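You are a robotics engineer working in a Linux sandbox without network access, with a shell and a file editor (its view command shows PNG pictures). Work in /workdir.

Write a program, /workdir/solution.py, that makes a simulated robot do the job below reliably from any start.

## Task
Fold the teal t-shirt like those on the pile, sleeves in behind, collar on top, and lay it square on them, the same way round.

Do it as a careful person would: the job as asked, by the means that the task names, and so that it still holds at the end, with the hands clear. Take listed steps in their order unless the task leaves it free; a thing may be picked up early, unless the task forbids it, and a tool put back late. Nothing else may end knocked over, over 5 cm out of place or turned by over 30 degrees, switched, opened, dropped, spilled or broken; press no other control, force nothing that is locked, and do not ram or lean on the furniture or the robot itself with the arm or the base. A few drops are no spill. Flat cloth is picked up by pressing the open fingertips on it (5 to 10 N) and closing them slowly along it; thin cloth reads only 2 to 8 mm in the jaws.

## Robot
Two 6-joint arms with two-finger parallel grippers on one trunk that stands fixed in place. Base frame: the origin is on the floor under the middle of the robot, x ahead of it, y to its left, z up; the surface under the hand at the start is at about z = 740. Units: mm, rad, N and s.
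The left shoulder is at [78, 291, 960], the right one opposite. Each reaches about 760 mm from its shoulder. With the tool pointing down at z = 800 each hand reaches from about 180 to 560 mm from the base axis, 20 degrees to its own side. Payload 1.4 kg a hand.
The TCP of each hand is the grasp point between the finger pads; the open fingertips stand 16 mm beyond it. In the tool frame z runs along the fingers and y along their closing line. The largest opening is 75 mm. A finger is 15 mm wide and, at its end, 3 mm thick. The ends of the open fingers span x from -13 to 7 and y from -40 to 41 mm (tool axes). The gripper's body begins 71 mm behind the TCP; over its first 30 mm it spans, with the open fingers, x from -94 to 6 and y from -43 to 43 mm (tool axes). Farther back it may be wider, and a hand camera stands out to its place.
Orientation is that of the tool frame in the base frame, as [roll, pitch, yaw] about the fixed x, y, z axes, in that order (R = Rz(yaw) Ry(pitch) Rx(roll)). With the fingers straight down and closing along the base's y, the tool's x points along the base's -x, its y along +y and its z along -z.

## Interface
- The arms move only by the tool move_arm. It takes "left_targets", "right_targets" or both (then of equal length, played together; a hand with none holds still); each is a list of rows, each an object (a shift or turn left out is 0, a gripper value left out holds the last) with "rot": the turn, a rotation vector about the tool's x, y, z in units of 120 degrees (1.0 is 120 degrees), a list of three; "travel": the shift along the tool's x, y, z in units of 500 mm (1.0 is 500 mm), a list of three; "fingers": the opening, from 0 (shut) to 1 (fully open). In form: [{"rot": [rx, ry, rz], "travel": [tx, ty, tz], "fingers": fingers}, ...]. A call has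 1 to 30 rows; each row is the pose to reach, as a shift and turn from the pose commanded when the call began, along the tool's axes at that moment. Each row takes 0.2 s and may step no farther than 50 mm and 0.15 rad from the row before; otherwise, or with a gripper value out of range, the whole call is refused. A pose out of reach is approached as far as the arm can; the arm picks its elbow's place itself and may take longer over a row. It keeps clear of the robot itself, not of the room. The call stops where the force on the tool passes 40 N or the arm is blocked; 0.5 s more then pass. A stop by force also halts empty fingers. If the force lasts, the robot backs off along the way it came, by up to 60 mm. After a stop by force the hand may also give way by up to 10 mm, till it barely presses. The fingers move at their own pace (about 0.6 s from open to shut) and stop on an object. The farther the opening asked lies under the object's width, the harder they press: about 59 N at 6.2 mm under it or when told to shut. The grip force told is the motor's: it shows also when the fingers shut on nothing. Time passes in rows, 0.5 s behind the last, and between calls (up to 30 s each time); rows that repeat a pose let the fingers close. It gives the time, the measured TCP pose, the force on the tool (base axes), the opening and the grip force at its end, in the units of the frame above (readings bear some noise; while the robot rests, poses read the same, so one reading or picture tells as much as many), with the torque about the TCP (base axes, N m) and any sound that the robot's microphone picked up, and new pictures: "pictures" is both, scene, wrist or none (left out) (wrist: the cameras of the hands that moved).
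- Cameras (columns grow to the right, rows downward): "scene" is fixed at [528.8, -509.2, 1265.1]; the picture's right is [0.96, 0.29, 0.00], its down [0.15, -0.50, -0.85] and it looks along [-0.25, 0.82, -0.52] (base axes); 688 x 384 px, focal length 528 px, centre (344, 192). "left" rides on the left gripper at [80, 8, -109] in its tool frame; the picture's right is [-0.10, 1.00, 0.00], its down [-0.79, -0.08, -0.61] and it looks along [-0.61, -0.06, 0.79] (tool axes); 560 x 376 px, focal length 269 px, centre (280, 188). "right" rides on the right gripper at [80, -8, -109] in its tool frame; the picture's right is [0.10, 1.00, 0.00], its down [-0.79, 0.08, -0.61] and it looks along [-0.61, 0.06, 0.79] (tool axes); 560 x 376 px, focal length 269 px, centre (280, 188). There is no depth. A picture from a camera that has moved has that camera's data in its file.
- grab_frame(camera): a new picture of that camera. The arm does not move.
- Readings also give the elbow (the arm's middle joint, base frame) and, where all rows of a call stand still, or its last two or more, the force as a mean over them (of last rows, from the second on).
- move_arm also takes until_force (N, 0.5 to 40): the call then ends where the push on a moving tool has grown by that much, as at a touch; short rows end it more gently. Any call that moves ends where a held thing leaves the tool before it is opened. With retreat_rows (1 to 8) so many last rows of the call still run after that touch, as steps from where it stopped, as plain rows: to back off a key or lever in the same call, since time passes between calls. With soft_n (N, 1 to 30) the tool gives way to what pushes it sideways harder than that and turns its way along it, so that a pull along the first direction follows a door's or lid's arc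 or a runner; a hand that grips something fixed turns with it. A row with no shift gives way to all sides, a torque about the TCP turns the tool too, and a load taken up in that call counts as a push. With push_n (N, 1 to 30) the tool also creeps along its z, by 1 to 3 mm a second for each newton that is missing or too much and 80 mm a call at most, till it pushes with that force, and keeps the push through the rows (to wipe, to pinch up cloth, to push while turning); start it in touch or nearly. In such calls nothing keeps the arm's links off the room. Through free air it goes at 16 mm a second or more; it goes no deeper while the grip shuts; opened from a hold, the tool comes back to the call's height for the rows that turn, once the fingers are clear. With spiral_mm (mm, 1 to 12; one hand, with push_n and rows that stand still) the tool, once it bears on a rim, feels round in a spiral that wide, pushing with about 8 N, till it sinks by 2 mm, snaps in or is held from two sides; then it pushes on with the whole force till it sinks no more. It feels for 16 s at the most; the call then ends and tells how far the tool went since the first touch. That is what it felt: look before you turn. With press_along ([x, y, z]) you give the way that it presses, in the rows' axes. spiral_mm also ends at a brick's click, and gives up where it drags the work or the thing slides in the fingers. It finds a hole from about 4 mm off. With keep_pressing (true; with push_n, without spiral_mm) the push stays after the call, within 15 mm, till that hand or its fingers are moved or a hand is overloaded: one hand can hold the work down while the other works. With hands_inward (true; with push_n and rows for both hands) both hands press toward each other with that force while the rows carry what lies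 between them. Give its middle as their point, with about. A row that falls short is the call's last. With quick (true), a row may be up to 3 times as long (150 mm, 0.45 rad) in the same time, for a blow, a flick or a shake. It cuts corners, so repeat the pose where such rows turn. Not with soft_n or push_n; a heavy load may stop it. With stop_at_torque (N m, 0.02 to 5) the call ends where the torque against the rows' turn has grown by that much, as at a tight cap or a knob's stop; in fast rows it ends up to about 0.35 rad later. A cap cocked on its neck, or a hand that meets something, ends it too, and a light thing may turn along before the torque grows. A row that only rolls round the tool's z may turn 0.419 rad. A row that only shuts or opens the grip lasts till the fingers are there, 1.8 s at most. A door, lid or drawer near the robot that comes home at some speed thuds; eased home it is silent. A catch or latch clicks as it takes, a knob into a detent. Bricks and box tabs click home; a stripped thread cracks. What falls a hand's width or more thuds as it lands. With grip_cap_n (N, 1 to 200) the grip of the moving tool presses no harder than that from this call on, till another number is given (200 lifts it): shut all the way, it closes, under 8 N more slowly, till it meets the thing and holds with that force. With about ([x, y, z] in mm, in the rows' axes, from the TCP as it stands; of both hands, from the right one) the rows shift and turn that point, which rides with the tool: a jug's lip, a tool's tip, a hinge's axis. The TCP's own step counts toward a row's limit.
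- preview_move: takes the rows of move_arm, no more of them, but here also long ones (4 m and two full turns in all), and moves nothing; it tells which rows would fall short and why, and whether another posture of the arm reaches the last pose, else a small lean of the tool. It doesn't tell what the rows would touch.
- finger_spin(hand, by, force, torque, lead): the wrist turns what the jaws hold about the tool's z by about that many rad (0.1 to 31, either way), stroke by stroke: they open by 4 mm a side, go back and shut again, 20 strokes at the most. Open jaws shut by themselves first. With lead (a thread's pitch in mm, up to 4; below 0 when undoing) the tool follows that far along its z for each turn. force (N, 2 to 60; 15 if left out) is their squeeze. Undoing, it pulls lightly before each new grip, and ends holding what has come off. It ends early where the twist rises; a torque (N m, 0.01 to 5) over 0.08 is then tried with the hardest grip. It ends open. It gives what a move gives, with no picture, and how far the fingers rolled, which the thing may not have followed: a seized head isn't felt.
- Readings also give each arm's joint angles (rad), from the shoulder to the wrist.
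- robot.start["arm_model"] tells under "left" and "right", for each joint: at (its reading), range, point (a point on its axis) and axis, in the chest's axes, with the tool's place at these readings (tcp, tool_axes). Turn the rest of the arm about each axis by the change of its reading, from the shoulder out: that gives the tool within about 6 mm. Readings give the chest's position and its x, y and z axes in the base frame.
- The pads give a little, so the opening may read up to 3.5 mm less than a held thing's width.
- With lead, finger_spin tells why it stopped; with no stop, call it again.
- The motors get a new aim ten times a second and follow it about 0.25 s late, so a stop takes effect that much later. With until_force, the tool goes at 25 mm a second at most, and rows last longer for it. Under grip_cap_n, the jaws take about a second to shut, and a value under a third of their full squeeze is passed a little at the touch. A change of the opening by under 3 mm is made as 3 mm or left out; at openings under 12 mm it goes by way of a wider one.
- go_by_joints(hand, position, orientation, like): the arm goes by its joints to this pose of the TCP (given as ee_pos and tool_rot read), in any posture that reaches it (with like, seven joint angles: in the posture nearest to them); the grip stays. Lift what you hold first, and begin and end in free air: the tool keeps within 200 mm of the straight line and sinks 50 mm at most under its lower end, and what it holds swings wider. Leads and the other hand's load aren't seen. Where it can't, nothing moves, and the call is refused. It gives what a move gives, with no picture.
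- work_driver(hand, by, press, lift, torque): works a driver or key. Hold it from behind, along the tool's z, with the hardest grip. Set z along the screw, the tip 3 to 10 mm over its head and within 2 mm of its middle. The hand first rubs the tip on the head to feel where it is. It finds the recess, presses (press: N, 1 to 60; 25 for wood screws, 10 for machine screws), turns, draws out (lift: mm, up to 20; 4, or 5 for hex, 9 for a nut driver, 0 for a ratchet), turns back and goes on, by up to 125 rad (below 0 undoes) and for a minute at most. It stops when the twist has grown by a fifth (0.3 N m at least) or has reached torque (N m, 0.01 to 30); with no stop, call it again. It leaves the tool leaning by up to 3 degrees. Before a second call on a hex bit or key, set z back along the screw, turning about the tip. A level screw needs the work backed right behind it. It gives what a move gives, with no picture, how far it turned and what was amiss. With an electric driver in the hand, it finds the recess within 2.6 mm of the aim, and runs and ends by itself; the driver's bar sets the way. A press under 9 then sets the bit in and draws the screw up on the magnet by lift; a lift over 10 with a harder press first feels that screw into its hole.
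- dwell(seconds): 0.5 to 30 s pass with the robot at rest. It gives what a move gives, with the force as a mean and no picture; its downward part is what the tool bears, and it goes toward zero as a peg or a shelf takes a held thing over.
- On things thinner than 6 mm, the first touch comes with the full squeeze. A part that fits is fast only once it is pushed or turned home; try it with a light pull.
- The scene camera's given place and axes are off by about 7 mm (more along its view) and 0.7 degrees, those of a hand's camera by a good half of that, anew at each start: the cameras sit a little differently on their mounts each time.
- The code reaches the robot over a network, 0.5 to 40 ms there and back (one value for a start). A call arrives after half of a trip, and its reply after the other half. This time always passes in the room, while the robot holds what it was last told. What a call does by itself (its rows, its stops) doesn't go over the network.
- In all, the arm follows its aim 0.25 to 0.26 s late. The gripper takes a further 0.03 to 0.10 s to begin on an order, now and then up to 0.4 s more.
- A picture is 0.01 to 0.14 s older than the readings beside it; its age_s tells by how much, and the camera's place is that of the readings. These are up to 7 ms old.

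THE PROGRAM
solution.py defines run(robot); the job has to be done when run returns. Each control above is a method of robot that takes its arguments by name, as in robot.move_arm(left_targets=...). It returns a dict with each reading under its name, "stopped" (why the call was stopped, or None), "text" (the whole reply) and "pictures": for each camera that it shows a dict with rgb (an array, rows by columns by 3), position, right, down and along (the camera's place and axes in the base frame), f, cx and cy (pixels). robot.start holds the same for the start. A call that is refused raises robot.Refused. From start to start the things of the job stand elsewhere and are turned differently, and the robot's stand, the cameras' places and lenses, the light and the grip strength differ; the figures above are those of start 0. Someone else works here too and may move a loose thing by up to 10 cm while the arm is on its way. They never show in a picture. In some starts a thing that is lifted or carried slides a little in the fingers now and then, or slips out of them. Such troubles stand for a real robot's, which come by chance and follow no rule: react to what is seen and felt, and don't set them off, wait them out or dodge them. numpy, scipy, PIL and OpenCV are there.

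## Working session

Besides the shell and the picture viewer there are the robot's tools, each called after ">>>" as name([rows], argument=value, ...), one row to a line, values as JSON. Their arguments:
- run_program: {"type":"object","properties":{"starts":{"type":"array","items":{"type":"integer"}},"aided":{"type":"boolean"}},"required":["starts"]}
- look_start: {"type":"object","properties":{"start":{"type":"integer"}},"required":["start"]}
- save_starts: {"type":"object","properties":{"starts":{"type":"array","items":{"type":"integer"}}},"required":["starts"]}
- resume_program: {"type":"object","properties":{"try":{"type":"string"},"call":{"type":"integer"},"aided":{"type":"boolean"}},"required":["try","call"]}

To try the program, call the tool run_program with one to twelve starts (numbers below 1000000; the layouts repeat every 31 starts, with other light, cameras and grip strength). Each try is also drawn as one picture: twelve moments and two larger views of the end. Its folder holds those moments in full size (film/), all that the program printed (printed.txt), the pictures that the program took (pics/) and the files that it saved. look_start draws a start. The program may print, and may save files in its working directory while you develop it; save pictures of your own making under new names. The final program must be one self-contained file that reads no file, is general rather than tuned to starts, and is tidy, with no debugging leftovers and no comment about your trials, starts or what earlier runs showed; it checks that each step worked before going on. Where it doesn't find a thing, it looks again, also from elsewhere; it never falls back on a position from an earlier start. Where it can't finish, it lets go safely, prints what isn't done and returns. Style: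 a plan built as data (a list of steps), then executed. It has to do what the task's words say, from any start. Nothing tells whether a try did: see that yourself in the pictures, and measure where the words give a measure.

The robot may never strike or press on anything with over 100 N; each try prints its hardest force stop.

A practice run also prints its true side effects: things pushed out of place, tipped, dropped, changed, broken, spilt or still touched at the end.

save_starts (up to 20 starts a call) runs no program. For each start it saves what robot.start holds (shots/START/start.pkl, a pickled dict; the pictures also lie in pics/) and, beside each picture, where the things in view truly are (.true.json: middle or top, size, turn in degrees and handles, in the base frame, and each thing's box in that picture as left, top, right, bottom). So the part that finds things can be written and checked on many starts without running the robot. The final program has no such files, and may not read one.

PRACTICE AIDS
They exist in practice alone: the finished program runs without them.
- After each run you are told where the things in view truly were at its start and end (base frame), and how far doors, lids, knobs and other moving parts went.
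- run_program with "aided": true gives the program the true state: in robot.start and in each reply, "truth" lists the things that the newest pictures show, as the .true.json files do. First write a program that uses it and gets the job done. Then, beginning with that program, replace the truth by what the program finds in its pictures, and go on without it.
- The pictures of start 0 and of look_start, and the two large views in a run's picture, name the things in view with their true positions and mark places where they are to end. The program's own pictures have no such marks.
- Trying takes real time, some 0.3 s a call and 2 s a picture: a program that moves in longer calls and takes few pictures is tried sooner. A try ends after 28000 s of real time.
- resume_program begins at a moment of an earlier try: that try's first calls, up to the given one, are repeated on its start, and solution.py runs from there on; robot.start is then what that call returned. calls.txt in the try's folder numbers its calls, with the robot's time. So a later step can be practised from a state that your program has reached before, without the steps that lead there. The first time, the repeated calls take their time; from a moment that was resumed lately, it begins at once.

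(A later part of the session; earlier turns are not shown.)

```bash
cd /workdir && cat p2_eye.py
```

```text
# ---------------------------------------------------------------- pictures

FLOWER_U, FLOWER_AREA = 323.6, 3950.0
LEAF = np.array([-54.6, -11.0])
FINGER_ENDS = np.array([[5.2, -39.4, 16.0], [5.2, 39.4, 16.0]])


class View:
    """One picture, reduced to the cloth's edges against the wood and to the colours of its print."""

    def __init__(self, name, reply):
        picture = reply['pictures'][name]
        self.name = name
        self.place = np.array(picture['position'], float)
        self.axes = Rotation.from_matrix(np.array([picture[key] for key in ('right', 'down', 'along')]).T).as_matrix()
        self.focal, self.centre = picture['f'], np.array([picture['cx'], picture['cy']])
        self.modes = SCENE_MODES if name == 'scene' else error_modes(name, *read_tool(reply, name), self.place, True)
        red, green, blue = cv2.GaussianBlur(picture['rgb'].astype('f4'), (0, 0), 1.0).transpose(2, 0, 1)
        self._find_edges(red, green, blue)
        self._find_print(red, green, blue)
        self.fingertips = None
        if name != 'scene' and reply[name + '_finger_gap'] > 74:
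            self.fingertips = self._find_fingertips(picture['rgb'], *read_tool(reply, name))

    def _rays(self, pixels):
        return np.c_[(pixels + 0.5 - self.centre) / self.focal, np.ones(len(pixels))]

    def _find_edges(self, red, green, blue):
        cool = (green + blue) / 2 - red
        share = 2 * cool / (red + green + blue + 15)
        teal = (share > 0.2) & (green > 0.8 * blue) & (blue > 0.7 * green)
        wood = (share < -0.14) & (green > 1.08 * blue) & (red > green)
        rims = cv2.findContours((cool > 0).astype('u1'), cv2.RETR_LIST, cv2.CHAIN_APPROX_NONE)[0]
        pixels = np.vstack([np.zeros((0, 2), int)] + [rim[::3, 0] for rim in rims if len(rim) > 40])
        pixels = pixels[((pixels > 4) & (pixels < np.array(cool.shape[::-1]) - 5)).all(1)]

        def sample(image, at):
            return image[np.rint(at[:, 1]).astype(int), np.rint(at[:, 0]).astype(int)]

        slope = np.stack([sample(part, pixels) for part in np.gradient(cool)[::-1]], 1)
        steep = np.linalg.norm(slope, axis=1) + 1e-6
        inward = slope / steep[:, None]
        good = sample(teal, pixels + 4 * inward) & sample(wood, pixels - 4 * inward) & (steep > 2)
        pixels = pixels - inward * np.clip(sample(cool, pixels) / steep, 0, 1.5)[:, None]
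        self.edge_rays = self._rays(pixels[good])
        outward = np.c_[-inward[good], (inward[good] * self.edge_rays[:, :2]).sum(1)]
        self.edge_normals = outward / np.linalg.norm(outward, axis=1)[:, None]

    def _find_print(self, red, green, blue):
        total = red + green + blue + 15
        pink = ((red - green) / total > 0.015) & ((blue - green) / total > -0.02)
        pink = cv2.morphologyEx(pink.astype('u1'), cv2.MORPH_OPEN, np.ones((3, 3)))
        leafy = ((green - blue) / total > 0.045) & ((green - red) / total > -0.012) & (red > 0.95 * blue)
        grey = np.ptp([red, green, blue], axis=0) < 0.09 * total
        self.prints = []
        for rim in cv2.findContours(pink, cv2.RETR_EXTERNAL, cv2.CHAIN_APPROX_NONE)[0]:
            if len(rim) < 40:
                continue
            bloom = cv2.drawContours(np.zeros_like(pink), [rim], 0, 1, -1)
            light = np.median(green[bloom > 0])
            reach = cv2.distanceTransform(1 - bloom, cv2.DIST_L2, 3) < 0.4 * np.ptp(rim[:, 0], axis=0).max()
            labels = cv2.connectedComponents((leafy & (green > 0.7 * light)).astype('u1'))[1]
            near = labels[reach & (labels > 0)]
            if not len(near):
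                continue
            leaf = labels == np.bincount(near).argmax()
            around = cv2.dilate(bloom | leaf, np.ones((9, 9))) > 0
            border = around[[0, -1]].any() or around[:, [0, -1]].any()
            if not border and (around & grey & (green < 0.55 * light)).sum() < 5:
                self.prints.append((self._rays(rim[:, 0]), self._rays(np.argwhere(leaf)[:, ::-1])))

    def _find_fingertips(self, rgb, tcp, axes):
        """Where the open fingers' ends seem to lie in the tool's x and y, or None."""
        seat, into_tool, found = (self.place - tcp) @ axes, axes.T @ self.axes, []
        for end in FINGER_ENDS:
            ray = (end - seat) @ into_tool
            left, top = np.rint(ray[:2] / ray[2] * self.focal + self.centre).astype(int) - 24
            window = cv2.resize(rgb[top:top + 49, left:left + 49].astype('f4'), None, fx=3, fy=3)
            colour = np.ptp(cv2.GaussianBlur(window, (0, 0), 1.5), axis=2)
            grey = cv2.morphologyEx((colour < 0.55 * np.median(colour[:40])).astype('u1'), cv2.MORPH_OPEN, np.ones((7, 7)))
            count, labels, sizes, _ = cv2.connectedComponentsWithStats(grey)
            if count < 2:
                return None
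            rows, columns = np.nonzero(labels == 1 + sizes[1:, cv2.CC_STAT_AREA].argmax())
            apex = (np.array([[columns[rows < rows.min() + 6].mean(), rows.min()]]) - 1) / 3 + [left, top]
            ray = into_tool @ self._rays(apex)[0]
            found.append(seat[:2] + ray[:2] * (end[2] - seat[2]) / ray[2])
        return np.array(found)

    def corrected(self, calibration):
        return self.moved(self.modes @ calibration.mean[UNKNOWNS[self.name]])

    def moved(self, error):
        return self.place + error[:3], turn(error[3:]) @ self.axes

    def flowers(self, calibration, height):
        """The flowers that show whole, taken to lie at this height: their rays and the frames they stand for."""
        place, axes = self.corrected(calibration)
        found = []
        for rim, leaf in self.prints:
            bloom = cv2.moments(cast(place, rim @ axes.T, TABLE + height)[0].astype('f4'))
            if not 0.6 < bloom['m00'] / FLOWER_AREA < 1.5:
                continue
            middle = np.array([bloom['m10'], bloom['m01']]) / bloom['m00']
            points, depth = cast(place, leaf @ axes.T, TABLE + height)
            leaf = np.average(points, axis=0, weights=depth ** 3)
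            if not 0.8 < np.linalg.norm(leaf - middle) / np.linalg.norm(LEAF) < 1.2:
                continue
            rays = (np.c_[[middle, leaf], [TABLE + height] * 2] - place) @ axes
            angle = wrap(bearing(leaf - middle) - bearing(LEAF))
            found.append((rays / rays[:, 2:], Frame(*(middle - FLOWER_U * toward(angle)[:2]), angle)))
        return found


def seat_cameras(calibration, views):
    """Learns how the hands' cameras sit from where they show the fingertips."""
    for hand in HANDS:
        seen = [view.fingertips for view in views if view.name == hand and view.fingertips is not None]
        if len(seen) < 3:
            continue
        rays = np.repeat(FINGER_ENDS - CAMERA, 2, 0)
        shifts = np.c_[np.tile(np.eye(2), (2, 1)), -rays[range(4), [0, 1, 0, 1]] / rays[:, 2]]
        jacobian = np.zeros((4, len(calibration.mean)))
        jacobian[:, UNKNOWNS[hand]][:, -6:] = np.c_[SEAT_SHIFT * shifts, SEAT_TURN * np.radians(np.cross(rays, shifts))]
        calibration.observe(jacobian, (FINGER_ENDS[:, :2] - np.median(seen, axis=0)).ravel(), 0.8)


def read_tool(reply, hand):
    return np.array(reply[hand + '_ee_pos'], float), Rotation.from_euler('xyz', reply[hand + '_tool_rot']).as_matrix()


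def cast(place, rays, level):
    """Where rays from a place meet a level, and their depth there."""
    depth = (level - place[2]) / np.minimum(rays[:, 2], -1e-3)
    return place[:2] + depth[:, None] * rays[:, :2], depth


# ---------------------------------------------------------------- the shirt's shape

BODY_HALF = 166.5
SLEEVE = [(262.6, 166.3), (247.3, 203.5), (335.7, 260.0), (345.7, 250.6), (401.7, 152.4)]
COLLAR = [(436.5, 66.0), (449.6, 53.0), (441.0, 41.0), (435.5, 20.0)]
NECK_U, COLLAR_U, SHOULDER_SLOPE = 434.0, 446.0, 0.403
LEFT, RIGHT = 1, -1

# How the shirt lies: which sides are folded behind, how thick it is, how round its edges are, how
# high its print lies, and how far its near end and its print may be from where they are expected.
Lay = namedtuple('Lay', 'folded thickness radius print_height end_doubt print_doubt')
FLAT = Lay((), 4.0, 2.0, 4.0, 0.1, 6.0)
ONE_SIDE = {side: Lay((side,), 10.0, 5.0, 9.0, 6.0, 4.0) for side in (LEFT, RIGHT)}
STRIP = Lay((LEFT, RIGHT), 16.0, 8.0, 14.0, 8.0, 3.0)
BUNDLE = Lay((LEFT, RIGHT), 26.0, 11.0, 26.0, 20.0, 3.0)
PILE = Lay((LEFT, RIGHT), 36.0, 8.0, 36.0, 8.0, 3.0)
ON_PILE = Lay((LEFT, RIGHT), 62.0, 11.0, 64.0, 3.0, 2.0)


class Shape:
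    """A shirt's outline on the table.

    Its numbers are the frame of the hem's middle and, for the left and the right side, the u of the
    near end and the crease's distance from the middle line at the near end and at the shoulder."""

    def __init__(self, lay, frame, end=0.0, crease=88.0):
        self.lay = lay
        self.numbers = np.r_[frame, end, crease, crease, end, crease, crease].astype(float)
        self.match = 0.0

    def with_numbers(self, numbers):
        shape = Shape(self.lay, self.frame)
        shape.numbers = np.array(numbers)
        return shape

    def moved_to(self, frame):
        return self.with_numbers(np.r_[frame, self.numbers[3:]])

    @property
    def frame(self):
        return Frame(*self.numbers[:3])

    def side(self, side):
        return self.numbers[3:6] if side == LEFT else self.numbers[6:9]

    def crease(self, side, u):
        end, near, far = self.side(side)
        return near + (far - near) * (u - end) / (428.0 - end)

    def outline(self):
        """Its corners, clockwise from the near left one."""
        halves = []
        for side in (LEFT, RIGHT):
            end, near, far = self.side(side)
            if side in self.lay.folded:
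                corners = [(end, near), (COLLAR[0][0] - SHOULDER_SLOPE * (far - COLLAR[0][1]), far)]
            else:
                corners = [(end, BODY_HALF)] + SLEEVE
            halves.append(np.array(corners + COLLAR) * [1, side])
        return self.frame.to_world(np.vstack([halves[0], [(NECK_U, 0.0)], halves[1][::-1]]))

    def marks(self):
        return self.frame.to_world([(FLOWER_U, 0.0), LEAF + (FLOWER_U, 0.0)])

    def doubt(self):
        return np.r_[200.0, 200.0, 30.0, np.tile([self.lay.end_doubt, 20.0, 20.0], 2)]

    def box(self):
        """The frame at the middle of a shirt with both sides folded, along its creases; its length and width."""
        (left_end, left_near, left_far), (right_end, right_near, right_far) = self.side(LEFT), self.side(RIGHT)
        near = self.frame.at((left_end + right_end) / 2, (left_near - right_near) / 2)
        far = self.frame.at(COLLAR_U, (left_far - right_far) / 2)
        width = (left_near + left_far + right_near + right_far) / 2
        return Frame(*(near + far)[:2] / 2, bearing(far - near)), np.linalg.norm(far - near), width


def edge_points(view, place, axes, lay):
    """A view's edges as points of the outline, allowing for its thickness and roundness."""
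    rays, normals = view.edge_rays @ axes.T, view.edge_normals @ axes.T
    level = TABLE + np.where(normals[:, 2] > 0, lay.thickness - lay.radius, lay.radius) + lay.radius * normals[:, 2]
    points, depth = cast(place, rays, level)
    flat = np.linalg.norm(normals[:, :2], axis=1)[:, None]
    return points + normals[:, :2] / flat * lay.radius * (1 - flat), normals[:, :2] / flat, rays, depth


def nearest_edges(points, facing, outline):
    """For each point the nearest edge that faces the same way: its index, the place on it, its normal, the distance."""
    steps = np.roll(outline, -1, 0) - outline
    lengths = np.linalg.norm(steps, axis=1) + 1e-9
    normals = np.c_[-steps[:, 1], steps[:, 0]] / lengths[:, None]
    offsets = points[:, None] - outline
    along = np.clip((offsets * steps).sum(2) / lengths ** 2, 0, 1)
    distance = np.linalg.norm(offsets - along[..., None] * steps, axis=2) + 1e3 * (facing @ normals.T < 0.6)
    edge, each = distance.argmin(1), np.arange(len(points))
    return edge, along[each, edge], normals[edge], distance[each, edge]


def fit_shape(views, guess, calibration, others=(), doubt=None):
    """Fits a shape, and the cameras' errors with it, to the views. Gives the shape and the new calibration.

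    Edges that belong to the other shapes are left out. The shape's match is the share of the edges
    near it that lie on its outline."""
    count, shared = len(guess.numbers), len(calibration.mean)
    own = np.tile([0.7, 0.7, 0.7, 0.15, 0.15, 0.15], len(views))
    start = np.r_[guess.numbers, calibration.mean, 0 * own]
    prior = np.diag(np.r_[guess.doubt() if doubt is None else doubt, np.ones(shared), own] ** -2.0)
    belief = slice(count, count + shared)
    prior[belief, belief] = calibration.precision
    state, lay = start.copy(), guess.lay
    flowers = [view.flowers(calibration, lay.print_height) for view in views]
    usable = [clear_of(view, calibration, others) for view in views]
    for scale in (30, 20, 12, 8, 5, 3, 3, 2, 2, 2):
        shape = guess.with_numbers(state[:count])
        outline, marks = shape.outline(), shape.marks()
        nudged = [shape.with_numbers(shape.numbers + 0.01 * step) for step in np.eye(count)]
        outline_slope = np.stack([other.outline() - outline for other in nudged], -1) / 0.01
        marks_slope = np.stack([other.marks() - marks for other in nudged], -1) / 0.01
        hessian, gradient, gaps = prior.copy(), prior @ (state - start), []
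        for index, view in enumerate(views):
            columns = np.r_[np.arange(shared)[UNKNOWNS[view.name]] + count, count + shared + 6 * index + np.arange(6)]
            modes = np.c_[view.modes, np.eye(6)]
            place, axes = view.moved(modes @ state[columns])
            points, facing, rays, depth = (part[usable[index]] for part in edge_points(view, place, axes, lay))
            edge, along, normals, gap = nearest_edges(points, facing, outline)
            gaps.append(gap)
            misses = ((points - outline[edge]) * normals).sum(1)
            along = along[:, None, None]
            slopes = (1 - along) * outline_slope[edge] + along * np.roll(outline_slope, -1, 0)[edge]
            noise = np.hypot(1.5 * depth / view.focal * np.linalg.norm(rays, axis=1) / -rays[:, 2], 2 + lay.radius / 2)
            weights = (gap < max(3 * scale, 15)) / (noise ** 2 * (1 + (gap / max(scale, lay.radius / 2)) ** 2))
            for flower, frame in flowers[index]:
                if np.linalg.norm(frame.at(FLOWER_U)[:2] - marks[0]) < 70:
                    flower = np.repeat(flower @ axes.T, 2, 0)
                    seen, far = cast(place, flower, TABLE + lay.print_height)
                    rays, depth = np.r_[rays, flower], np.r_[depth, far]
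                    normals, misses = np.r_[normals, np.eye(2), np.eye(2)], np.r_[misses, (seen[::2] - marks).ravel()]
                    slopes = np.r_[slopes, np.repeat(marks_slope, 2, 0)]
                    weights = np.r_[weights, [lay.print_doubt ** -2.0] * 4]
            shifts = np.c_[normals, -(normals * rays[:, :2]).sum(1) / rays[:, 2]]
            by_camera = np.c_[shifts, np.radians(np.cross(depth[:, None] * rays, shifts))]
            jacobian = np.c_[-np.einsum('ni,nik->nk', normals, slopes), by_camera @ modes]
            columns = np.r_[np.arange(count), columns]
            hessian[np.ix_(columns, columns)] += jacobian.T @ (weights[:, None] * jacobian)
            gradient[columns] += jacobian.T @ (weights * misses)
        state -= np.linalg.solve(hessian, gradient)
    shape, gaps = guess.with_numbers(state[:count]), np.concatenate(gaps)
    shape.match = (gaps < 6 + lay.radius / 2).sum() / ((gaps < 120).sum() + 10)
    learned = Calibration()
    learned.mean, learned.precision = state[belief], np.linalg.inv(np.linalg.inv(hessian)[belief, belief])
    return shape, learned


def clear_of(view, calibration, shapes):
    """Which of a view's edges are near enough to use and belong to none of these shapes."""
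    place, axes = view.corrected(calibration)
    rays = view.edge_rays @ axes.T
    clear = rays[:, 2] < -0.3 * np.linalg.norm(rays, axis=1)
    for shape in shapes:
        points, facing = edge_points(view, place, axes, shape.lay)[:2]
        clear &= nearest_edges(points, facing, shape.outline())[3] > 18
    return clear
```

```bash
cd /workdir && cat p1_arm.py && cat gv.py && ls runs | tail -30
```

```text
"""Fold a t-shirt like those on the pile and lay it square on them.

The shirt lies face up. Each fold is made by pinching the fold line with both hands, lifting it and
laying it down over the hanging flap, which so ends up behind. The right hand then draws the folded
shirt onto the pile, corner first.

Units are mm and degrees. A hand's pose is [x, y, z, yaw, tilt, roll]: the place of its fingertips,
its heading, and how far the fingers lean toward that heading and to the left of it.
On a shirt, u runs from the hem to the collar and v from its middle line to the left.
"""
from collections import namedtuple

import cv2
import numpy as np
from scipy.optimize import least_squares
from scipy.spatial.transform import Rotation

TABLE = 740.0
UP = np.array([0.0, 0.0, 1.0])
HANDS = ('left', 'right')


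class Trouble(Exception):
    """A step did not work and can't be put right."""


# ---------------------------------------------------------------- geometry

def toward(angle):
    return np.array([np.cos(np.radians(angle)), np.sin(np.radians(angle)), 0.0])


def bearing(vector):
    return np.degrees(np.arctan2(vector[1], vector[0]))


def wrap(angle):
    return (angle + 180) % 360 - 180


def turn(rotation_vector):
    return Rotation.from_rotvec(np.radians(rotation_vector)).as_matrix()


def turn_between(start, end):
    return np.degrees(Rotation.from_matrix(end @ start.T).as_rotvec())


class Frame(namedtuple('Frame', 'x y angle')):
    """Axes u and v that lie on the table."""

    def at(self, u, v=0.0, height=0.0):
        return np.array([self.x, self.y, TABLE + height]) + u * toward(self.angle) + v * toward(self.angle + 90)

    def axes(self):
        return np.array([toward(self.angle)[:2], toward(self.angle + 90)[:2]])

    def to_world(self, points):
        return np.asarray(points) @ self.axes() + [self.x, self.y]

    def to_local(self, points):
        return (np.asarray(points)[..., :2] - [self.x, self.y]) @ self.axes().T


# ---------------------------------------------------------------- the arms' build

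ARM_BASE = {'left': np.array([60.0, 300.0, 960.0]), 'right': np.array([60.0, -300.0, 960.0])}
UPPER_ARM, FOREARM, ELBOW_KINK, WRIST_LINK = 264.0, 252.2, 0.24, 74.0
FINGERTIP = np.array([-3.0, 0.0, 16.0])
WRIST = np.array([-44.0, 0.0, -166.4])
CAMERA = np.array([80.0, 0.0, -109.0])
FINGERS_DOWN = np.diag([-1.0, 1.0, -1.0])
# Balls that cover an arm: link (tool, wrist, forearm, upper arm), centre in the link's axes, radius.
BALLS = np.array([
    [0, -4, 37, 1, 22], [0, -4, -37, 1, 22], [0, -81, 52, -60, 26], [0, -81, -52, -60, 26],
    [0, -1, 59, -54, 19], [0, -1, -59, -54, 19], [0, -43, 0, -155, 43], [0, 90, 0, -121, 21],
    [1, -3, 0, -9, 46], [1, -66, 0, -4, 49], [1, -2, 0, -69, 61],
    [2, -8, 0, 221, 55], [2, -24, 0, 163, 46], [2, -51, 0, 25, 93], [3, 3, 0, 172, 55]], float)
HAND_BALLS = 11
CLEARANCE = 15.0


def pose_at(point, yaw, tilt=0.0, roll=0.0):
    return np.r_[point, yaw, tilt, roll].astype(float)


def raised(poses, height):
    return {hand: pose + np.r_[height * UP, 0, 0, 0] for hand, pose in poses.items()}


def apart(poses, distance):
    """The poses shifted each to its hand's own side."""
    return {hand: pose + [0, np.sign(ARM_BASE[hand][1]) * distance, 0, 0, 0, 0] for hand, pose in poses.items()}


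def tool_of(pose):
    """The TCP and the tool's axes for a pose."""
    axes = Rotation.from_euler('ZXY', [pose[3], pose[5], -pose[4]], degrees=True).as_matrix() @ FINGERS_DOWN
    return pose[:3] - axes @ FINGERTIP, axes


def pose_of(tcp, axes):
    yaw, roll, pitch = Rotation.from_matrix(axes @ FINGERS_DOWN).as_euler('ZXY', degrees=True)
    return pose_at(tcp + axes @ FINGERTIP, yaw, -pitch, roll)


class Posture:
    """How an arm stands when its tool is at a given place."""

    def __init__(self, hand, tcp, axes):
        wrist, base = tcp + axes @ WRIST, ARM_BASE[hand]
        out = toward(bearing(wrist - base))
        across = np.array([-out[1], out[0], 0.0])

        def link(origin, lean):
            sin, cos = np.sin(lean), np.cos(lean)
            return np.array([out * cos - UP * sin, across, out * sin + UP * cos, origin]).T

        pitch = np.arctan2(axes[:, 2] @ out, axes[2, 2]) % (2 * np.pi)
        last = link(wrist, pitch)
        shoulder, knuckle = base + 20 * out, wrist - WRIST_LINK * last[:, 2]
        span = knuckle - shoulder
        length = np.linalg.norm(span)
        bend = np.arccos(np.clip((length ** 2 - UPPER_ARM ** 2 - FOREARM ** 2) / (2 * UPPER_ARM * FOREARM), -1, 1))
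        lean = np.arctan2(span @ out, span[2]) - np.arctan2(FOREARM * np.sin(bend), UPPER_ARM + FOREARM * np.cos(bend))
        upper = link(shoulder, lean)
        elbow = shoulder + UPPER_ARM * upper[:, 2]
        spin = np.arctan2(np.linalg.det([last[:, 0], axes[:, 0], axes[:, 2]]), last[:, 0] @ axes[:, 0])
        self.links = np.array([np.c_[axes, tcp], last, link(elbow, lean + bend), upper])
        self.joints = [(UP, base), (across, shoulder), (across, elbow), (across, knuckle),
                       (last[:, 0], wrist), (axes[:, 2], wrist)]
        self.slack = min(UPPER_ARM + FOREARM - length, 200 * min(
            lean + 1.5, 3.05 - bend - ELBOW_KINK, 1.536 - abs(pitch - lean - bend - ELBOW_KINK),
            1.53 - abs(np.arcsin(axes[:, 2] @ across)), 2.06 - abs(spin)))

    def balls(self):
        return np.einsum('kij,kj->ki', self.links[BALLS[:, 0].astype(int)], np.c_[BALLS[:, 1:4], np.ones(len(BALLS))])


def clearances(poses):
    """Room left to the joints' ends, the trunk, the table and the other arm."""
    room, balls, radius = [], [], BALLS[:, 4]
    for hand, pose in poses.items():
        posture = Posture(hand, *tool_of(pose))
        balls.append(posture.balls())
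        x, y, z = balls[-1][:HAND_BALLS].T
        outside = np.c_[x - 154, abs(y) - 427, z - 854]
        beam = np.linalg.norm(np.maximum(outside, 0), axis=1) + np.minimum(outside.max(1), 0)
        column = np.linalg.norm([x - 44, abs(y) - 300, np.maximum(z - 968, 0)], axis=0) - 63
        room += [posture.slack, (np.minimum(beam, column) - radius[:HAND_BALLS]).min(),
                 (z - radius[:HAND_BALLS])[2:].min() - TABLE + 40]
    if len(balls) == 2:
        room.append((np.linalg.norm(balls[0][:, None] - balls[1], axis=-1) - radius - radius[:, None]).min() + 11)
    return np.array(room)


def make_room(poses, others, shift=False, guess=None, level=False):
    """The nearest poses that leave room, and the change made.

    The hands are turned; with shift they are also moved, and with level they keep their roll."""
    hands = list(poses)
    wanted = np.array([poses[hand] for hand in hands])
    first = 0 if shift else 3
    weights = np.tile([0.03, 0.03, 0.03, 0.2, 0.1, 3.0 if level else 0.15][first:], len(hands))

    def changed(change):
        return dict(zip(hands, wanted + np.pad(change.reshape(len(hands), -1), ((0, 0), (first, 0)))))

    def lack(change):
        return np.minimum(clearances({**others, **changed(change)}) - CLEARANCE, 0)

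    change = np.zeros(len(weights))
    if lack(change).any():
        offset = 5.0  # keeps the solver's first steps from being tiny
        change = least_squares(lambda x: np.r_[weights * (x - offset), lack(x - offset)],
                               (change if guess is None else guess) + offset,
                               xtol=1e-3, ftol=1e-3, max_nfev=30).x - offset
    return changed(change), change


# ---------------------------------------------------------------- how far the readings are off

SEAT_SHIFT, SEAT_TURN = 2.6, 0.2


def _swing(axis, pivot, point):
    return np.r_[np.radians(np.cross(axis, point - pivot)), axis]


def _slide(direction):
    return np.r_[direction, 0.0, 0.0, 0.0]


def error_modes(hand, tcp, axes, point, camera=False):
    """Ways in which an arm differs from its readings, each at its usual size.

    A column tells how a point that rides on the tool shifts and turns. The first is the arm's flex
    under its own weight; then come offsets of the joints and the base, slow drifts across the table,
    and the seat of the camera."""
    joints = Posture(hand, tcp, axes).joints
    home = ARM_BASE[hand] + [420.0, 0.0, -170.0]
    home_joints = Posture(hand, home, FINGERS_DOWN).joints

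    def flex(index, load):
        axis, pivot = joints[index]
        return _swing(axis, pivot, point) * (np.cross(UP, load - pivot) @ axis) / 300

    mass = tcp - 100 * axes[:, 2]
    modes = [0.56 * flex(1, joints[2][1]) + 0.33 * flex(2, mass) + 1.08 * flex(3, mass) + 2.34 * flex(4, mass)
             + _swing(np.array([0.0, -0.5, 0.0]), ARM_BASE[hand], point) + _slide([2.0, 0.0, -2.0])]
    modes += [0.35 * flex(3, mass), 0.5 * flex(4, mass)]
    for size, joint, at_home in zip((0.4, 0.4, 0.3, 2.2, 2.0, 2.0), joints, home_joints):
        modes.append(size * (_swing(*joint, point) - _slide(_swing(*at_home, home)[:3])))
    for axis in np.eye(3):
        modes += [3 * _slide(axis), 0.3 * _swing(axis, ARM_BASE[hand], point), 0.3 * _swing(axis, tcp, point)]
        for distance in (tcp - [420.0, 0.0, 950.0]) / 200:
            modes += [0.12 * distance * _swing(axis, tcp, point), 1.2 * distance * _slide(axis)]
    modes += [camera * SEAT_SHIFT * _slide(axis) for axis in axes.T]
    modes += [camera * SEAT_TURN * _swing(axis, point, point) for axis in axes.T]
    return np.array(modes).T


MODES = 42
SCENE_MODES = np.diag([5.0, 5.0, 5.0, 0.45, 0.45, 0.45])
UNKNOWNS = {'left': slice(0, MODES), 'right': slice(MODES, 2 * MODES), 'scene': slice(2 * MODES, 2 * MODES + 6)}


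class Calibration:
    """A Gaussian belief about the errors of both arms and of the scene camera."""

    def __init__(self):
        self.mean = np.zeros(2 * MODES + 6)
        self.precision = np.eye(len(self.mean))
        for flex in (0, MODES):
            self.mean[flex], self.precision[flex, flex] = 1.0, 50.0

    def observe(self, jacobian, values, noise):
        self.precision = self.precision + jacobian.T @ jacobian / noise ** 2
        self.mean = self.mean + np.linalg.solve(self.precision, jacobian.T @ (values - jacobian @ self.mean) / noise ** 2)

    def adjust(self, hand, pose, sign):
        """The true pose for one that is read (sign 1), or the reading for a true one (sign -1)."""
        tcp, axes = tool_of(pose)
        error = sign * error_modes(hand, tcp, axes, tcp) @ self.mean[UNKNOWNS[hand]]
        return pose_of(tcp + error[:3], turn(error[3:]) @ axes)
# final top views with the pile's outline (green), and the 25 mm limit (yellow)
from cv import *
from tv import ortho
T=[]
for d in runs(sys.argv[1]):
    if not os.path.exists(d+'/stateG.pkl'): continue
    job=loadp(sorted(glob.glob(d+'/state?.pkl'))[-1])[-1];f=sorted(glob.glob(f'{d}/fit_[G-K]*.pkl'),key=lambda f:(f.split('fit_')[1][0],num(f)))[-1];views,guess,cal,others,sh=loadp(f)
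    v=[v for v in views if v.name=='right'][-1];im=cv2.imread(f.replace('fit_','').replace('.pkl','_right.jpg'));fr=job.pile.box()[0];s=.85;H=165;W=145
    im=ortho(v,cal,im,fr,H,W,795,s)[0];im=np.ascontiguousarray(np.clip(im*(125/np.percentile(im[...,1],60)),0,255).astype('u1'))
    px=lambda uv:(int((W-uv[1])/s),int((H-uv[0])/s))
    for e,c in((0,(0,255,0)),(25,(0,255,255))): cv2.rectangle(im,px((114.5+e,94.5+e)),px((-114.5-e,-94.5-e)),c,1)
    lg=open(d+'/log.txt').read();t=re.findall(r'truth own (.*) ext (.*) neck (\S+) top (\S+) \| piles (\S+)',lg)[-1];tp=Frame(*map(float,t[4].split(',')))
    ext=tp.to_local(np.array(eval(t[1])));neck=tp.to_local(np.array(eval(t[2])));hem=tp.to_local(np.array(eval(t[0])))
    for p in ext: cv2.circle(im,px(p),3,(0,0,255),-1)
    cv2.circle(im,px(neck),3,(255,0,255),-1)
    var=re.findall(r'variant (.*)',lg);b=sh.box()[0]
    cv2.putText(im,d.split('/')[-1].replace('start','')+' '+(var[-1] if var else '')+' top'+t[3][:3],(2,12),0,.45,(255,255,255),1);T.append(im)
    print(d[-11:],'ext',np.round(ext).astype(int).tolist(),'neck',np.round(neck),'fit',np.round(fr.to_local([b.x,b.y])),'ang %.1f fl %.1f'%(b.angle-fr.angle,sh.frame.angle-job.pile.frame.angle),'pile err',np.round(np.r_[tp.to_local([fr.x,fr.y]),fr.angle-tp.angle],1))
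n=int(sys.argv[2]) if len(sys.argv)>2 else 4
T+=[0*T[0]]*(-len(T)%n);cv2.imwrite('/workdir/pics/m.png',np.vstack([np.hstack(T[i:i+n]) for i in range(0,len(T),n)]))
047_start2
047_start23
047_start26
047_start4
047_start8
047_start9
048_start0
048_start11
048_start12
048_start13
048_start16
048_start18
048_start2
048_start23
048_start26
048_start4
048_start8
048_start9
049_start0
049_start11
049_start12
049_start13
049_start16
049_start18
049_start2
049_start23
049_start26
049_start4
049_start8
049_start9
```

```bash
cd /workdir && python3 gv.py '049*' 4 && cat runs/049_start0/log.txt | cut -c1-220 | head -150
```

```text
/049_start0 ext [[-98, -96], [86, -109], [97, 85], [-95, 88]] neck [103.  -9.] fit [  2. -10.] ang -1.1 fl -3.3 pile err [-0.8 -2.7 -0.3]
/049_start2 ext [[-73, -86], [85, -98], [108, 82], [-97, 87]] neck [103.  -9.] fit [7. 2.] ang 0.4 fl 0.5 pile err [ 7.4  4.1 -1.5]
/049_start4 ext [[-87, 81], [-100, -89], [84, -126], [102, 75]] neck [105. -40.] fit [  8. -13.] ang -3.6 fl -0.9 pile err [ 2.5 -1.1 -0.2]
/049_start8 ext [[-99, 86], [-71, -95], [92, -91], [83, 96]] neck [ 98. -10.] fit [ 4. -9.] ang 1.2 fl 4.1 pile err [3.9 1.6 0.3]
/049_start9 ext [[-67, 91], [-103, -80], [65, -133], [123, 51]] neck [ 91. -55.] fit [ 15. -13.] ang -6.9 fl -1.6 pile err [ 5.3  1.3 -0.3]
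049_start11 ext [[-71, -101], [116, -73], [75, 109], [-100, 73]] neck [105. -20.] fit [ 5. -8.] ang 4.7 fl 2.6 pile err [ 5.2 -2.9  0.1]
049_start12 ext [[-86, 80], [-102, -91], [84, -119], [114, 58]] neck [105. -41.] fit [  5. -12.] ang -2.9 fl -0.4 pile err [ 4.7 -1.4 -0.4]
049_start13 ext [[-94, 82], [-100, -88], [81, -115], [96, 94]] neck [100. -19.] fit [-1. -8.] ang -0.7 fl 1.6 pile err [ 2.2  3.5 -0.8]
049_start16 ext [[-112, -73], [80, -115], [102, 81], [-95, 87]] neck [100. -26.] fit [ 3. -9.] ang -6.7 fl -7.6 pile err [-1.8  0.  -0.3]
049_start18 ext [[-71, -89], [107, -91], [100, 80], [-90, 89]] neck [100. -37.] fit [-3. -4.] ang -1.4 fl -6.6 pile err [ 8.7  4.2 -0.4]
049_start23 ext [[-95, -94], [90, -107], [87, 98], [-100, 70]] neck [ 98. -18.] fit [-5. -9.] ang 1.8 fl -2.1 pile err [ 5.8 -2.2 -1.5]
049_start26 ext [[-102, -86], [67, -103], [87, 102], [-100, 75]] neck [ 84. -27.] fit [1. 1.] ang 2.8 fl 0.0 pile err [ 4.5  4.7 -0.6]
STEP A find the shirt
   c1 t2 [A0]  | l 290,100,1043,-30,17,-0 lag -2,2,-4,0,-1,0 F0,0,-2 g75.0 | r 291,-98,1043,30,18,0 lag -1,-0,-4,-0,-1,-0 F-1,-2,-2 g75.0
   c2 t4 [A1]  | l 394,151,1010,-70,19,1 lag -1,-0,1,0,0,1 F-4,0,-3 g75.0 | r 395,-150,1009,70,19,-0 lag 1,1,0,-0,0,-0 F-2,-1,-1 g75.0
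  locate 9 [260.6 -11.5   7.6  -0.   88.   88.   -0.   88.   88. ] m0.99
   c3 t6 [A2]  | l 475,150,964,-65,21,-0 lag -5,-0,1,-0,-0,-0 F-4,1,-2 g75.0 | r 480,-104,965,65,21,-1 lag -0,-4,2,0,0,-0 F-5,-1,-3 g75.0
  locate 3 [259.2 -10.7   7.7  -0.   88.   88.   -0.   88.   88. ] m0.98
  truth own [[236, 156, 742], [282, -174, 742], [637, -211, 743], [567, 289, 743]] ext [[236, 156], [282, -174], [637, -211], [567, 289]] neck 689,51,742 top 749.0 | piles 380,-452,0 390,-449,-2
  END A call 3 real 13
STEP B find the pile
   c4 t9 [B0]  | r 248,-394,1050,-9,14,-0 lag 1,0,-4,-0,-0,-0 F1,-1,-1 g75.0
  locate 2 [  49.1 -453.1   -0.2  230.1   90.5   91.7  226.3   91.2   96.4] m0.93 box [ 386.2 -455.7   -0.7  217.8  184.8]
   c5 t12 [B1]  | r 317,-354,1012,-61,11,-0 lag -1,-0,-1,0,-0,-0 F-0,-1,0 g75.0
   c6 t15 [B2]  | r 273,-509,1012,29,11,-0 lag 1,1,-0,0,-0,-0 F-2,2,-3 g75.0
  locate 4 [  42.  -455.5    0.2  230.2   88.2   91.4  226.4   87.1   94.4] m0.96 box [ 379.2 -454.7   -0.3  217.7  180.5]
  truth own [[236, 156, 742], [282, -174, 742], [637, -211, 743], [567, 289, 743]] ext [[236, 156], [282, -174], [637, -211], [567, 289]] neck 689,51,742 top 749.0 | piles 380,-452,0 390,-449,-2
  END B call 6 real 23
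STEP C draw the shirt within reach
   c7 t19   | l 270,104,842,8,-3,0 lag 0,3,2,-0,0,0 F-0,2,1 g22.8 | r 299,-119,841,8,0,0 lag -1,-2,1,0,0,0 F-4,-4,0 g22.5
   c8 t20 [C0]  | l 274,100,787,8,-2,-0 lag 4,-1,3,-0,1,-0 F0,0,1 g22.8 | r 302,-117,788,8,1,0 lag 2,-0,5,0,1,0 F-0,0,2 g22.5
  undisturbed True 0.92 [0.9 0.8]
  locate 2 [260.6 -10.8   7.7  -0.   88.   88.   -0.   88.   88. ] m0.92
   c9 t21   | l 270,102,763,8,-3,0 lag 4,-0,4,-0,1,-0 F-0,0,2 g22.8 | r 300,-118,761,8,-0,-0 lag 2,-1,4,0,0,0 F-1,-1,1 g22.5
   c10 t23   | l 267,102,742,8,-6,-0 lag 0,0,15,0,-0,-0 F-3,2,12 g22.8 | r 301,-115,741,8,0,-0 lag 3,1,14,0,0,0 F-2,-3,11 g22.5
   c11 t24   | l 246,91,744,9,-14,-2 lag 18,-6,16,1,3,-2 F3,2,12 g22.8 | r 285,-111,742,8,-5,1 lag 26,7,15,0,5,1 F1,-2,10 g22.5
   c12 t26   | l 243,101,843,8,-1,1 lag -3,1,-4,0,-1,0 F-1,0,-2 g22.8 | r 274,-119,844,8,-1,-1 lag -4,-2,-2,-0,-1,-0 F0,0,-1 g22.5
   c13 t29 [C1]  | l 351,175,1029,-60,20,0 lag 0,0,0,0,0,0 F-4,0,-2 g75.0 | r 350,-137,1029,60,19,-0 lag -1,1,0,0,-0,-0 F-3,-0,-3 g75.0
  locate 3 [230.2 -14.    8.2  -0.   88.   88.   -0.   88.   88. ] m0.98
  truth own [[204, 150, 742], [252, -175, 742], [608, -210, 742], [534, 287, 743]] ext [[204, 150], [252, -175], [608, -210], [534, 287]] neck 659,51,742 top 747.0 | piles 380,-452,0 390,-449,-2
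  END C call 13 real 67
STEP D fold the first side and sleeve behind
   c14 t33   | r 631,-44,849,13,34,1 lag 1,1,7,0,1,0 F-10,-5,-1 g40.8 | l 269,-87,840,24,-22,-2 lag 4,2,4,-0,1,-0 F2,-2,1 g41.1
   c15 t34 [D0]  | r 632,-40,793,13,34,1 lag 2,-1,10,0,1,-0 F-7,-4,0 g40.8 | l 274,-94,791,25,-21,-2 lag 2,0,7,0,0,-0 F-2,3,1 g41.1
  undisturbed True 0.97 [-3.3  0.6]
  locate 2 [225.9 -11.7   7.9  -0.   88.   88.   -0.   88.   88. ] m0.97
   c16 t36   | r 628,-39,758,13,33,0 lag 2,-2,7,0,0,-0 F-6,-3,1 g40.8 | l 270,-93,762,24,-21,-1 lag 2,-0,6,0,0,-1 F-2,1,1 g41.1
   c17 t38   | r 636,-34,744,13,35,0 lag 9,3,30,0,2,0 F-2,-2,6 g40.8 | l 269,-96,745,23,-23,-0 lag 1,-2,29,1,-2,-1 F-2,5,10 g41.1
   c18 t43 [D1]  | r 641,-31,744,13,37,1 lag 14,5,30,0,3,1 F3,1,6 g3.0 | l 270,-99,745,23,-24,-1 lag 2,-6,29,1,-2,-2 F0,2,10 g3.3
   c19 t47 [D2]  | r 607,113,919,12,52,11 lag -3,-0,1,0,-1,-0 F3,1,1 g3.0 | l 245,54,923,9,6,-8 lag 2,-2,-0,0,0,-0 F2,-2,1 g3.0
   c20 t52 [D3]  | r 623,-96,750,1,34,26 lag 1,6,9,1,1,1 F-6,-1,3 g3.0 | l 254,-107,751,0,-7,9 lag 1,1,9,0,-0,-0 F-2,7,2 g3.0
   c21 t53   | l 254,-107,751,0,-8,10 lag 1,2,10,0,-0,-0 F1,-3,0 g21.9 | r 623,-94,750,1,34,26 lag 1,8,10,1,1,1 F2,0,1 g22.8
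   c22 t54   | l 256,-109,762,0,-7,9 lag 0,4,-9,0,-1,1 F-1,3,-1 g21.9 | r 602,-110,758,-0,32,25 lag -3,4,-6,-0,-1,0 F6,2,-3 g22.8
   c23 t55   | l 255,-110,850,1,-5,3 lag -2,0,-8,-0,-0,1 F5,-8,1 g21.9 | r 601,-114,843,-0,34,26 lag -2,1,-12,-0,-1,-0 F-2,0,-2 g22.8
   c24 t58 [D4]  | l 358,150,1025,-60,19,0 lag -0,2,-4,0,-1,0 F1,-1,0 g74.7 | r 361,-164,1030,60,20,0 lag 3,1,1,-0,0,0 F3,0,1 g75.0
  locate 3 [224.1 -32.8   1.6   2.3  88.   88.    3.8  72.4  80.2] m0.93
  truth own [[219, 131, 747], [226, -45, 742], [571, 53, 743], [563, 229, 743]] ext [[219, 131], [232, -116], [644, -103], [563, 229]] neck 655,-16,742 top 761.0 | piles 380,-452,0 390,-449,-2
  END D call 24 real 440
STEP E fold the second side and sleeve behind
   c25 t61   | l 606,68,849,-1,36,-1 lag -1,1,6,-0,-0,-0 F1,1,0 g41.7 | r 257,51,838,-1,-10,1 lag 4,-3,5,-0,1,-0 F-5,-6,-0 g41.1
   c26 t63 [E0]  | l 618,61,794,-2,41,-1 lag 4,1,11,0,1,-0 F2,-1,1 g41.7 | r 256,62,790,-1,-11,1 lag 5,0,7,0,1,1 F-0,-1,2 g41.1
  undisturbed True 0.89 [-6.  -0.6]
   c27 t64   | l 612,62,758,-2,38,0 lag 2,3,7,0,1,0 F-4,2,-0 g41.7 | r 251,62,760,-1,-13,-0 lag 5,0,5,0,1,1 F-1,-2,1 g41.1
   c28 t66   | l 623,55,744,-1,37,-0 lag 12,-3,30,0,3,-0 F-6,2,6 g41.7 | r 248,63,742,-1,-15,0 lag 1,1,26,-0,-0,0 F-1,-4,10 g41.1
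   c29 t71 [E1]  | l 625,54,744,-1,37,-1 lag 13,-3,30,0,3,-1 F-5,2,6 g4.2 | r 248,65,743,-1,-16,0 lag 1,3,27,-0,-1,1 F-1,-3,10 g4.2
   c30 t75 [E2]  | l 616,-91,921,-3,54,-12 lag -3,1,-2,-0,-1,0 F-7,6,-1 g3.9 | r 251,-87,921,1,3,2 lag 3,3,-1,0,0,0 F0,1,-1 g3.9
   c31 t79 [E3]  | l 616,68,751,1,34,-26 lag 2,-4,10,-0,1,-1 F0,-1,2 g3.9 | r 247,75,750,2,-9,-12 lag 4,-2,8,0,0,1 F-2,-6,2 g3.9
   c32 t80   | l 616,69,750,1,34,-25 lag 2,-4,10,-0,1,-0 F0,-1,2 g21.9 | r 248,73,751,1,-9,-13 lag 4,-3,9,-0,-0,0 F-0,0,-0 g22.8
   c33 t81   | l 597,81,756,2,33,-25 lag 0,-2,-7,0,-0,-0 F8,-4,-3 g21.9 | r 250,82,772,1,-9,-13 lag 2,-0,2,-0,0,0 F-5,-9,0 g22.8
   c34 t83   | l 588,88,844,2,33,-25 lag -3,0,-14,1,-1,0 F-1,0,-3 g21.9 | r 245,69,842,1,-8,-12 lag -1,-1,-7,0,0,-1 F4,8,0 g22.8
   c35 t85 [E4]  | l 356,129,1025,-60,19,-0 lag 2,-1,-4,0,-0,-0 F2,0,-1 g75.0 | r 353,-184,1024,60,18,0 lag -1,-1,-5,-0,-1,0 F0,1,-3 g74.7
  locate 3 [219.5  -5.1   0.8   9.9  87.2  78.1  11.   90.1  90.4] m0.92 box [447.8  -5.9   0.1 435.6 172.9]
  truth own [[217, 27, 742], [227, -44, 742], [569, 56, 741], [559, -72, 746]] ext [[224, 85], [231, -95], [642, -90], [641, 87]] neck 649,8,742 top 769.0 | piles 380,-452,0 390,-449,-2
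  END E call 35 real 746
STEP F fold the lower half behind
   c36 t88   | l 430,64,840,-90,35,-0 lag -3,1,1,0,0,-0 F-6,3,-0 g47.1 | r 431,-78,842,90,35,0 lag -3,-3,2,0,0,0 F-5,-1,0 g46.8
   c37 t89 [F0]  | l 435,63,789,-90,35,0 lag 2,-1,5,0,0,0 F-0,-0,1 g47.1 | r 437,-74,789,90,36,-1 lag 3,2,6,-0,1,-1 F3,1,1 g46.8
  undisturbed False 0.90 [-30.5  -0.5]
   c38 t91   | l 432,175,862,-90,35,-1 lag -2,2,-8,0,-0,-1 F1,-1,-1 g47.1 | r 431,-185,862,90,35,1 lag -3,1,-7,-0,-0,1 F1,0,-1 g46.8
   c39 t92 [F1]  | l 358,155,1023,-60,19,-0 lag 0,0,-6,-0,-0,-0 F1,1,-3 g75.0 | r 357,-157,1024,60,19,0 lag -0,1,-5,0,-0,1 F1,0,-2 g74.7
  locate 3 [218.5  -4.5   0.8   8.3  88.6  77.1  12.7  89.9  90.5] m0.92 box [446.8  -4.9   0.  435.5 173.1]
   c40 t95   | l 433,66,842,-90,35,0 lag 0,1,2,-0,0,0 F-1,1,-0 g47.1 | r 430,-77,842,90,35,-0 lag -3,-2,3,0,0,0 F-6,-3,-0 g46.8
   c41 t96 [F2]  | l 436,63,789,-90,35,1 lag 3,-1,6,-0,0,1 F-0,-0,0 g47.1 | r 436,-74,789,90,35,-1 lag 3,0,6,0,0,-1 F0,1,1 g46.8
   c42 t98   | l 433,65,763,-90,35,0 lag 3,-1,7,0,0,1 F-0,0,1 g47.1 | r 433,-75,762,90,35,-0 lag 3,-0,6,0,0,-1 F-1,-0,2 g46.8
   c43 t99   | l 436,58,747,-90,37,0 lag 7,-7,28,0,2,1 F-4,4,12 g46.2 | r 436,-69,746,90,37,-0 lag 6,5,27,0,2,-1 F-4,-4,12 g46.8
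   c44 t104 [F3]  | l 437,53,746,-90,38,0 lag 7,-13,28,0,4,1 F-4,3,11 g3.9 | r 443,-64,746,90,38,-2 lag 13,11,28,0,3,-2 F-2,-2,10 g4.5
   c45 t107 [F4]  | l 562,68,897,-89,38,4 lag -2,-1,3,0,-0,0 F4,-0,1 g3.6 | r 562,-76,894,89,37,-2 lag -3,1,1,0,-0,-0 F-7,-2,-2 g4.2
   c46 t109 [F5]  | l 366,68,875,-90,35,14 lag 1,-0,-1,-0,0,-1 F5,-2,1 g3.6 | r 364,-77,874,90,35,-13 lag -1,1,-2,0,0,1 F4,2,-0 g4.2
   c47 t112 [F6]  | l 295,66,753,-89,34,26 lag 5,-3,5,0,1,1 F1,1,6 g3.6 | r 296,-74,755,88,34,-25 lag 6,4,7,-1,2,-1 F-1,-2,4 g4.2
   c48 t113   | l 296,65,754,-89,34,27 lag 6,-4,6,1,1,1 F1,1,-1 g22.5 | r 298,-73,757,88,34,-25 lag 8,5,8,-1,2,-2 F1,-1,2 g22.2
   c49 t114   | l 278,86,768,-88,30,19 lag -1,1,-2,-0,-0,0 F0,-2,-4 g22.5 | r 278,-95,769,88,30,-18 lag -2,-0,-3,1,-1,-0 F1,2,-3 g22.2
   c50 t115   | l 277,86,858,-89,33,25 lag -1,1,-2,0,0,-0 F0,2,-3 g22.5 | r 279,-95,858,88,32,-23 lag -1,-1,-4,0,-0,1 F2,2,-0 g22.2
   c51 t117 [F7]  | l 299,155,1028,-60,19,0 lag -2,1,-1,-0,-0,0 F-3,1,-2 g74.7 | r 301,-158,1029,60,19,-1 lag -1,0,-0,0,0,-0 F-3,-2,-5 g74.4
  locate 3 [ 63.8   1.1  -0.4 214.1  84.2 102.7 211.5  90.1 115.1] m0.85 box [393.2  -6.   -1.2 233.2 196.1]
  truth own [[434, 36, 741], [455, -61, 745], [417, 35, 756], [437, -52, 759]] ext [[283, 79], [279, -92], [487, -94], [482, 97]] neck 492,7,742 top 777.0 | piles 380,-452,0 390,-449,-2
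  END F call 51 real 987
STEP G lay the shirt on the pile
  variant 0 125 14
   c52 t119   | l 514,227,946,-89,35,1 lag -2,-1,-1,0,-0,-0 F-9,-1,-3 g74.7
   c53 t122   | r 385,-88,847,-0,1,10 lag 1,2,4,1,1,0 F0,1,1 g48.6
   c54 t123 [G0]  | r 386,-87,791,-0,1,10 lag 3,3,4,1,1,0 F-1,-0,1 g48.6
  undisturbed False 0.88 [-21.2   2.4]
   c55 t124   | r 380,-91,867,-1,-0,9 lag -3,-1,-7,0,-0,-1 F0,1,-3 g48.6
   c56 t127 [G1]  | l 304,155,1031,-60,20,0 lag 1,0,1,0,0,0 F2,-1,2 g74.7 | r 305,-157,1029,60,19,-0 lag 1,1,0,-0,-0,-0 F-0,2,-1 g74.4
  locate 3 [ 63.4  -0.1  -0.3 214.3  84.3 102.3 211.4  89.4 116.3] m0.85 box [392.8  -6.5  -1.4 233.2 196.2]
   c57 t130   | r 384,-88,851,-1,1,10 lag 1,3,7,1,1,0 F1,0,2 g48.6
   c58 t131 [G2]  | r 386,-89,792,-1,1,10 lag 3,1,5,0,1,0 F0,-0,2 g48.6
   c59 t132   | r 380,-91,764,-1,-0,10 lag 1,1,3,0,0,-0 F-2,-0,1 g48.6
   c60 t133   | r 384,-89,743,-1,0,10 lag 1,2,18,0,0,0 F-4,-3,9 g48.6
   c61 t139 [G3]  | r 388,-78,744,-1,0,13 lag 6,13,19,0,1,3 F-1,-0,7 g6.0
   c62 t141 [G4]  | r 382,-75,854,-4,-1,19 lag -2,-4,-8,0,-1,-1 F-2,-2,-3 g5.4
   c63 t144 [G5]  | r 390,-354,857,-3,-1,20 lag 0,-0,-5,0,-1,-0 F6,-1,-1 g5.4
   c64 t146   | l 325,-74,943,-80,45,0 lag 1,3,3,1,-0,0 F-2,4,-0 g74.7
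   c66 t147 [G6]  | r 387,-374,869,-3,-1,20 lag -0,1,-3,-0,-0,-0 F-1,2,-1 g5.4
   c68 t148 [G7]  | r 381,-439,892,-3,0,20 lag 1,1,1,0,0,-0 F-6,5,-2 g5.4
   c70 t150 [G8]  | r 376,-492,847,-3,-0,20 lag 1,2,2,0,0,-0 F-3,3,-0 g5.4
   c72 t151 [G9]  | r 373,-526,818,-3,-0,20 lag 3,3,3,0,0,-0 F-4,5,0 g5.4
   c74 t153 [G10]  | r 370,-538,795,-4,-0,20 lag 2,4,4,-0,0,0 F-2,4,1 g5.4
   c75 t154   | r 369,-538,795,-4,-0,20 lag 1,3,4,-0,0,0 F-2,4,0 g22.2
   c76 t154   | r 370,-554,831,-4,-0,20 lag 3,1,3,-0,0,-0 F-5,6,1 g22.2
   c77 t156   | r 364,-548,896,-4,3,19 lag 1,0,-4,0,-1,1 F3,-4,-0 g22.2
   c78 t158 [G11]  | r 342,-394,1023,-61,3,3 lag 1,-2,-4,-0,-1,-0 F-2,1,-3 g75.0
   c79 t162 [G12]  | r 318,-484,1025,29,1,-5 lag 4,2,-1,-0,0,0 F2,-0,1 g75.0
   c80 t164 [G13]  | r 311,-435,1027,-16,5,-1 lag 1,-1,-1,0,-0,-0 F4,-2,3 g75.0
  locate 6 [  49.2 -437.7   -3.1  219.2   83.6  102.1  222.2  107.7  113.5] m0.94 box [ 381.6 -464.5   -1.5  225.4  203.5]
  truth own [[463, -383, 783], [432, -513, 783], [411, -421, 791], [431, -503, 800]] ext [[282, -548], [466, -561], [477, -367], [285, -364]] neck 483,-461,783 top 822.0 | piles 380,-452,0 390,-449,-2
  END G call 80 real 1439
```

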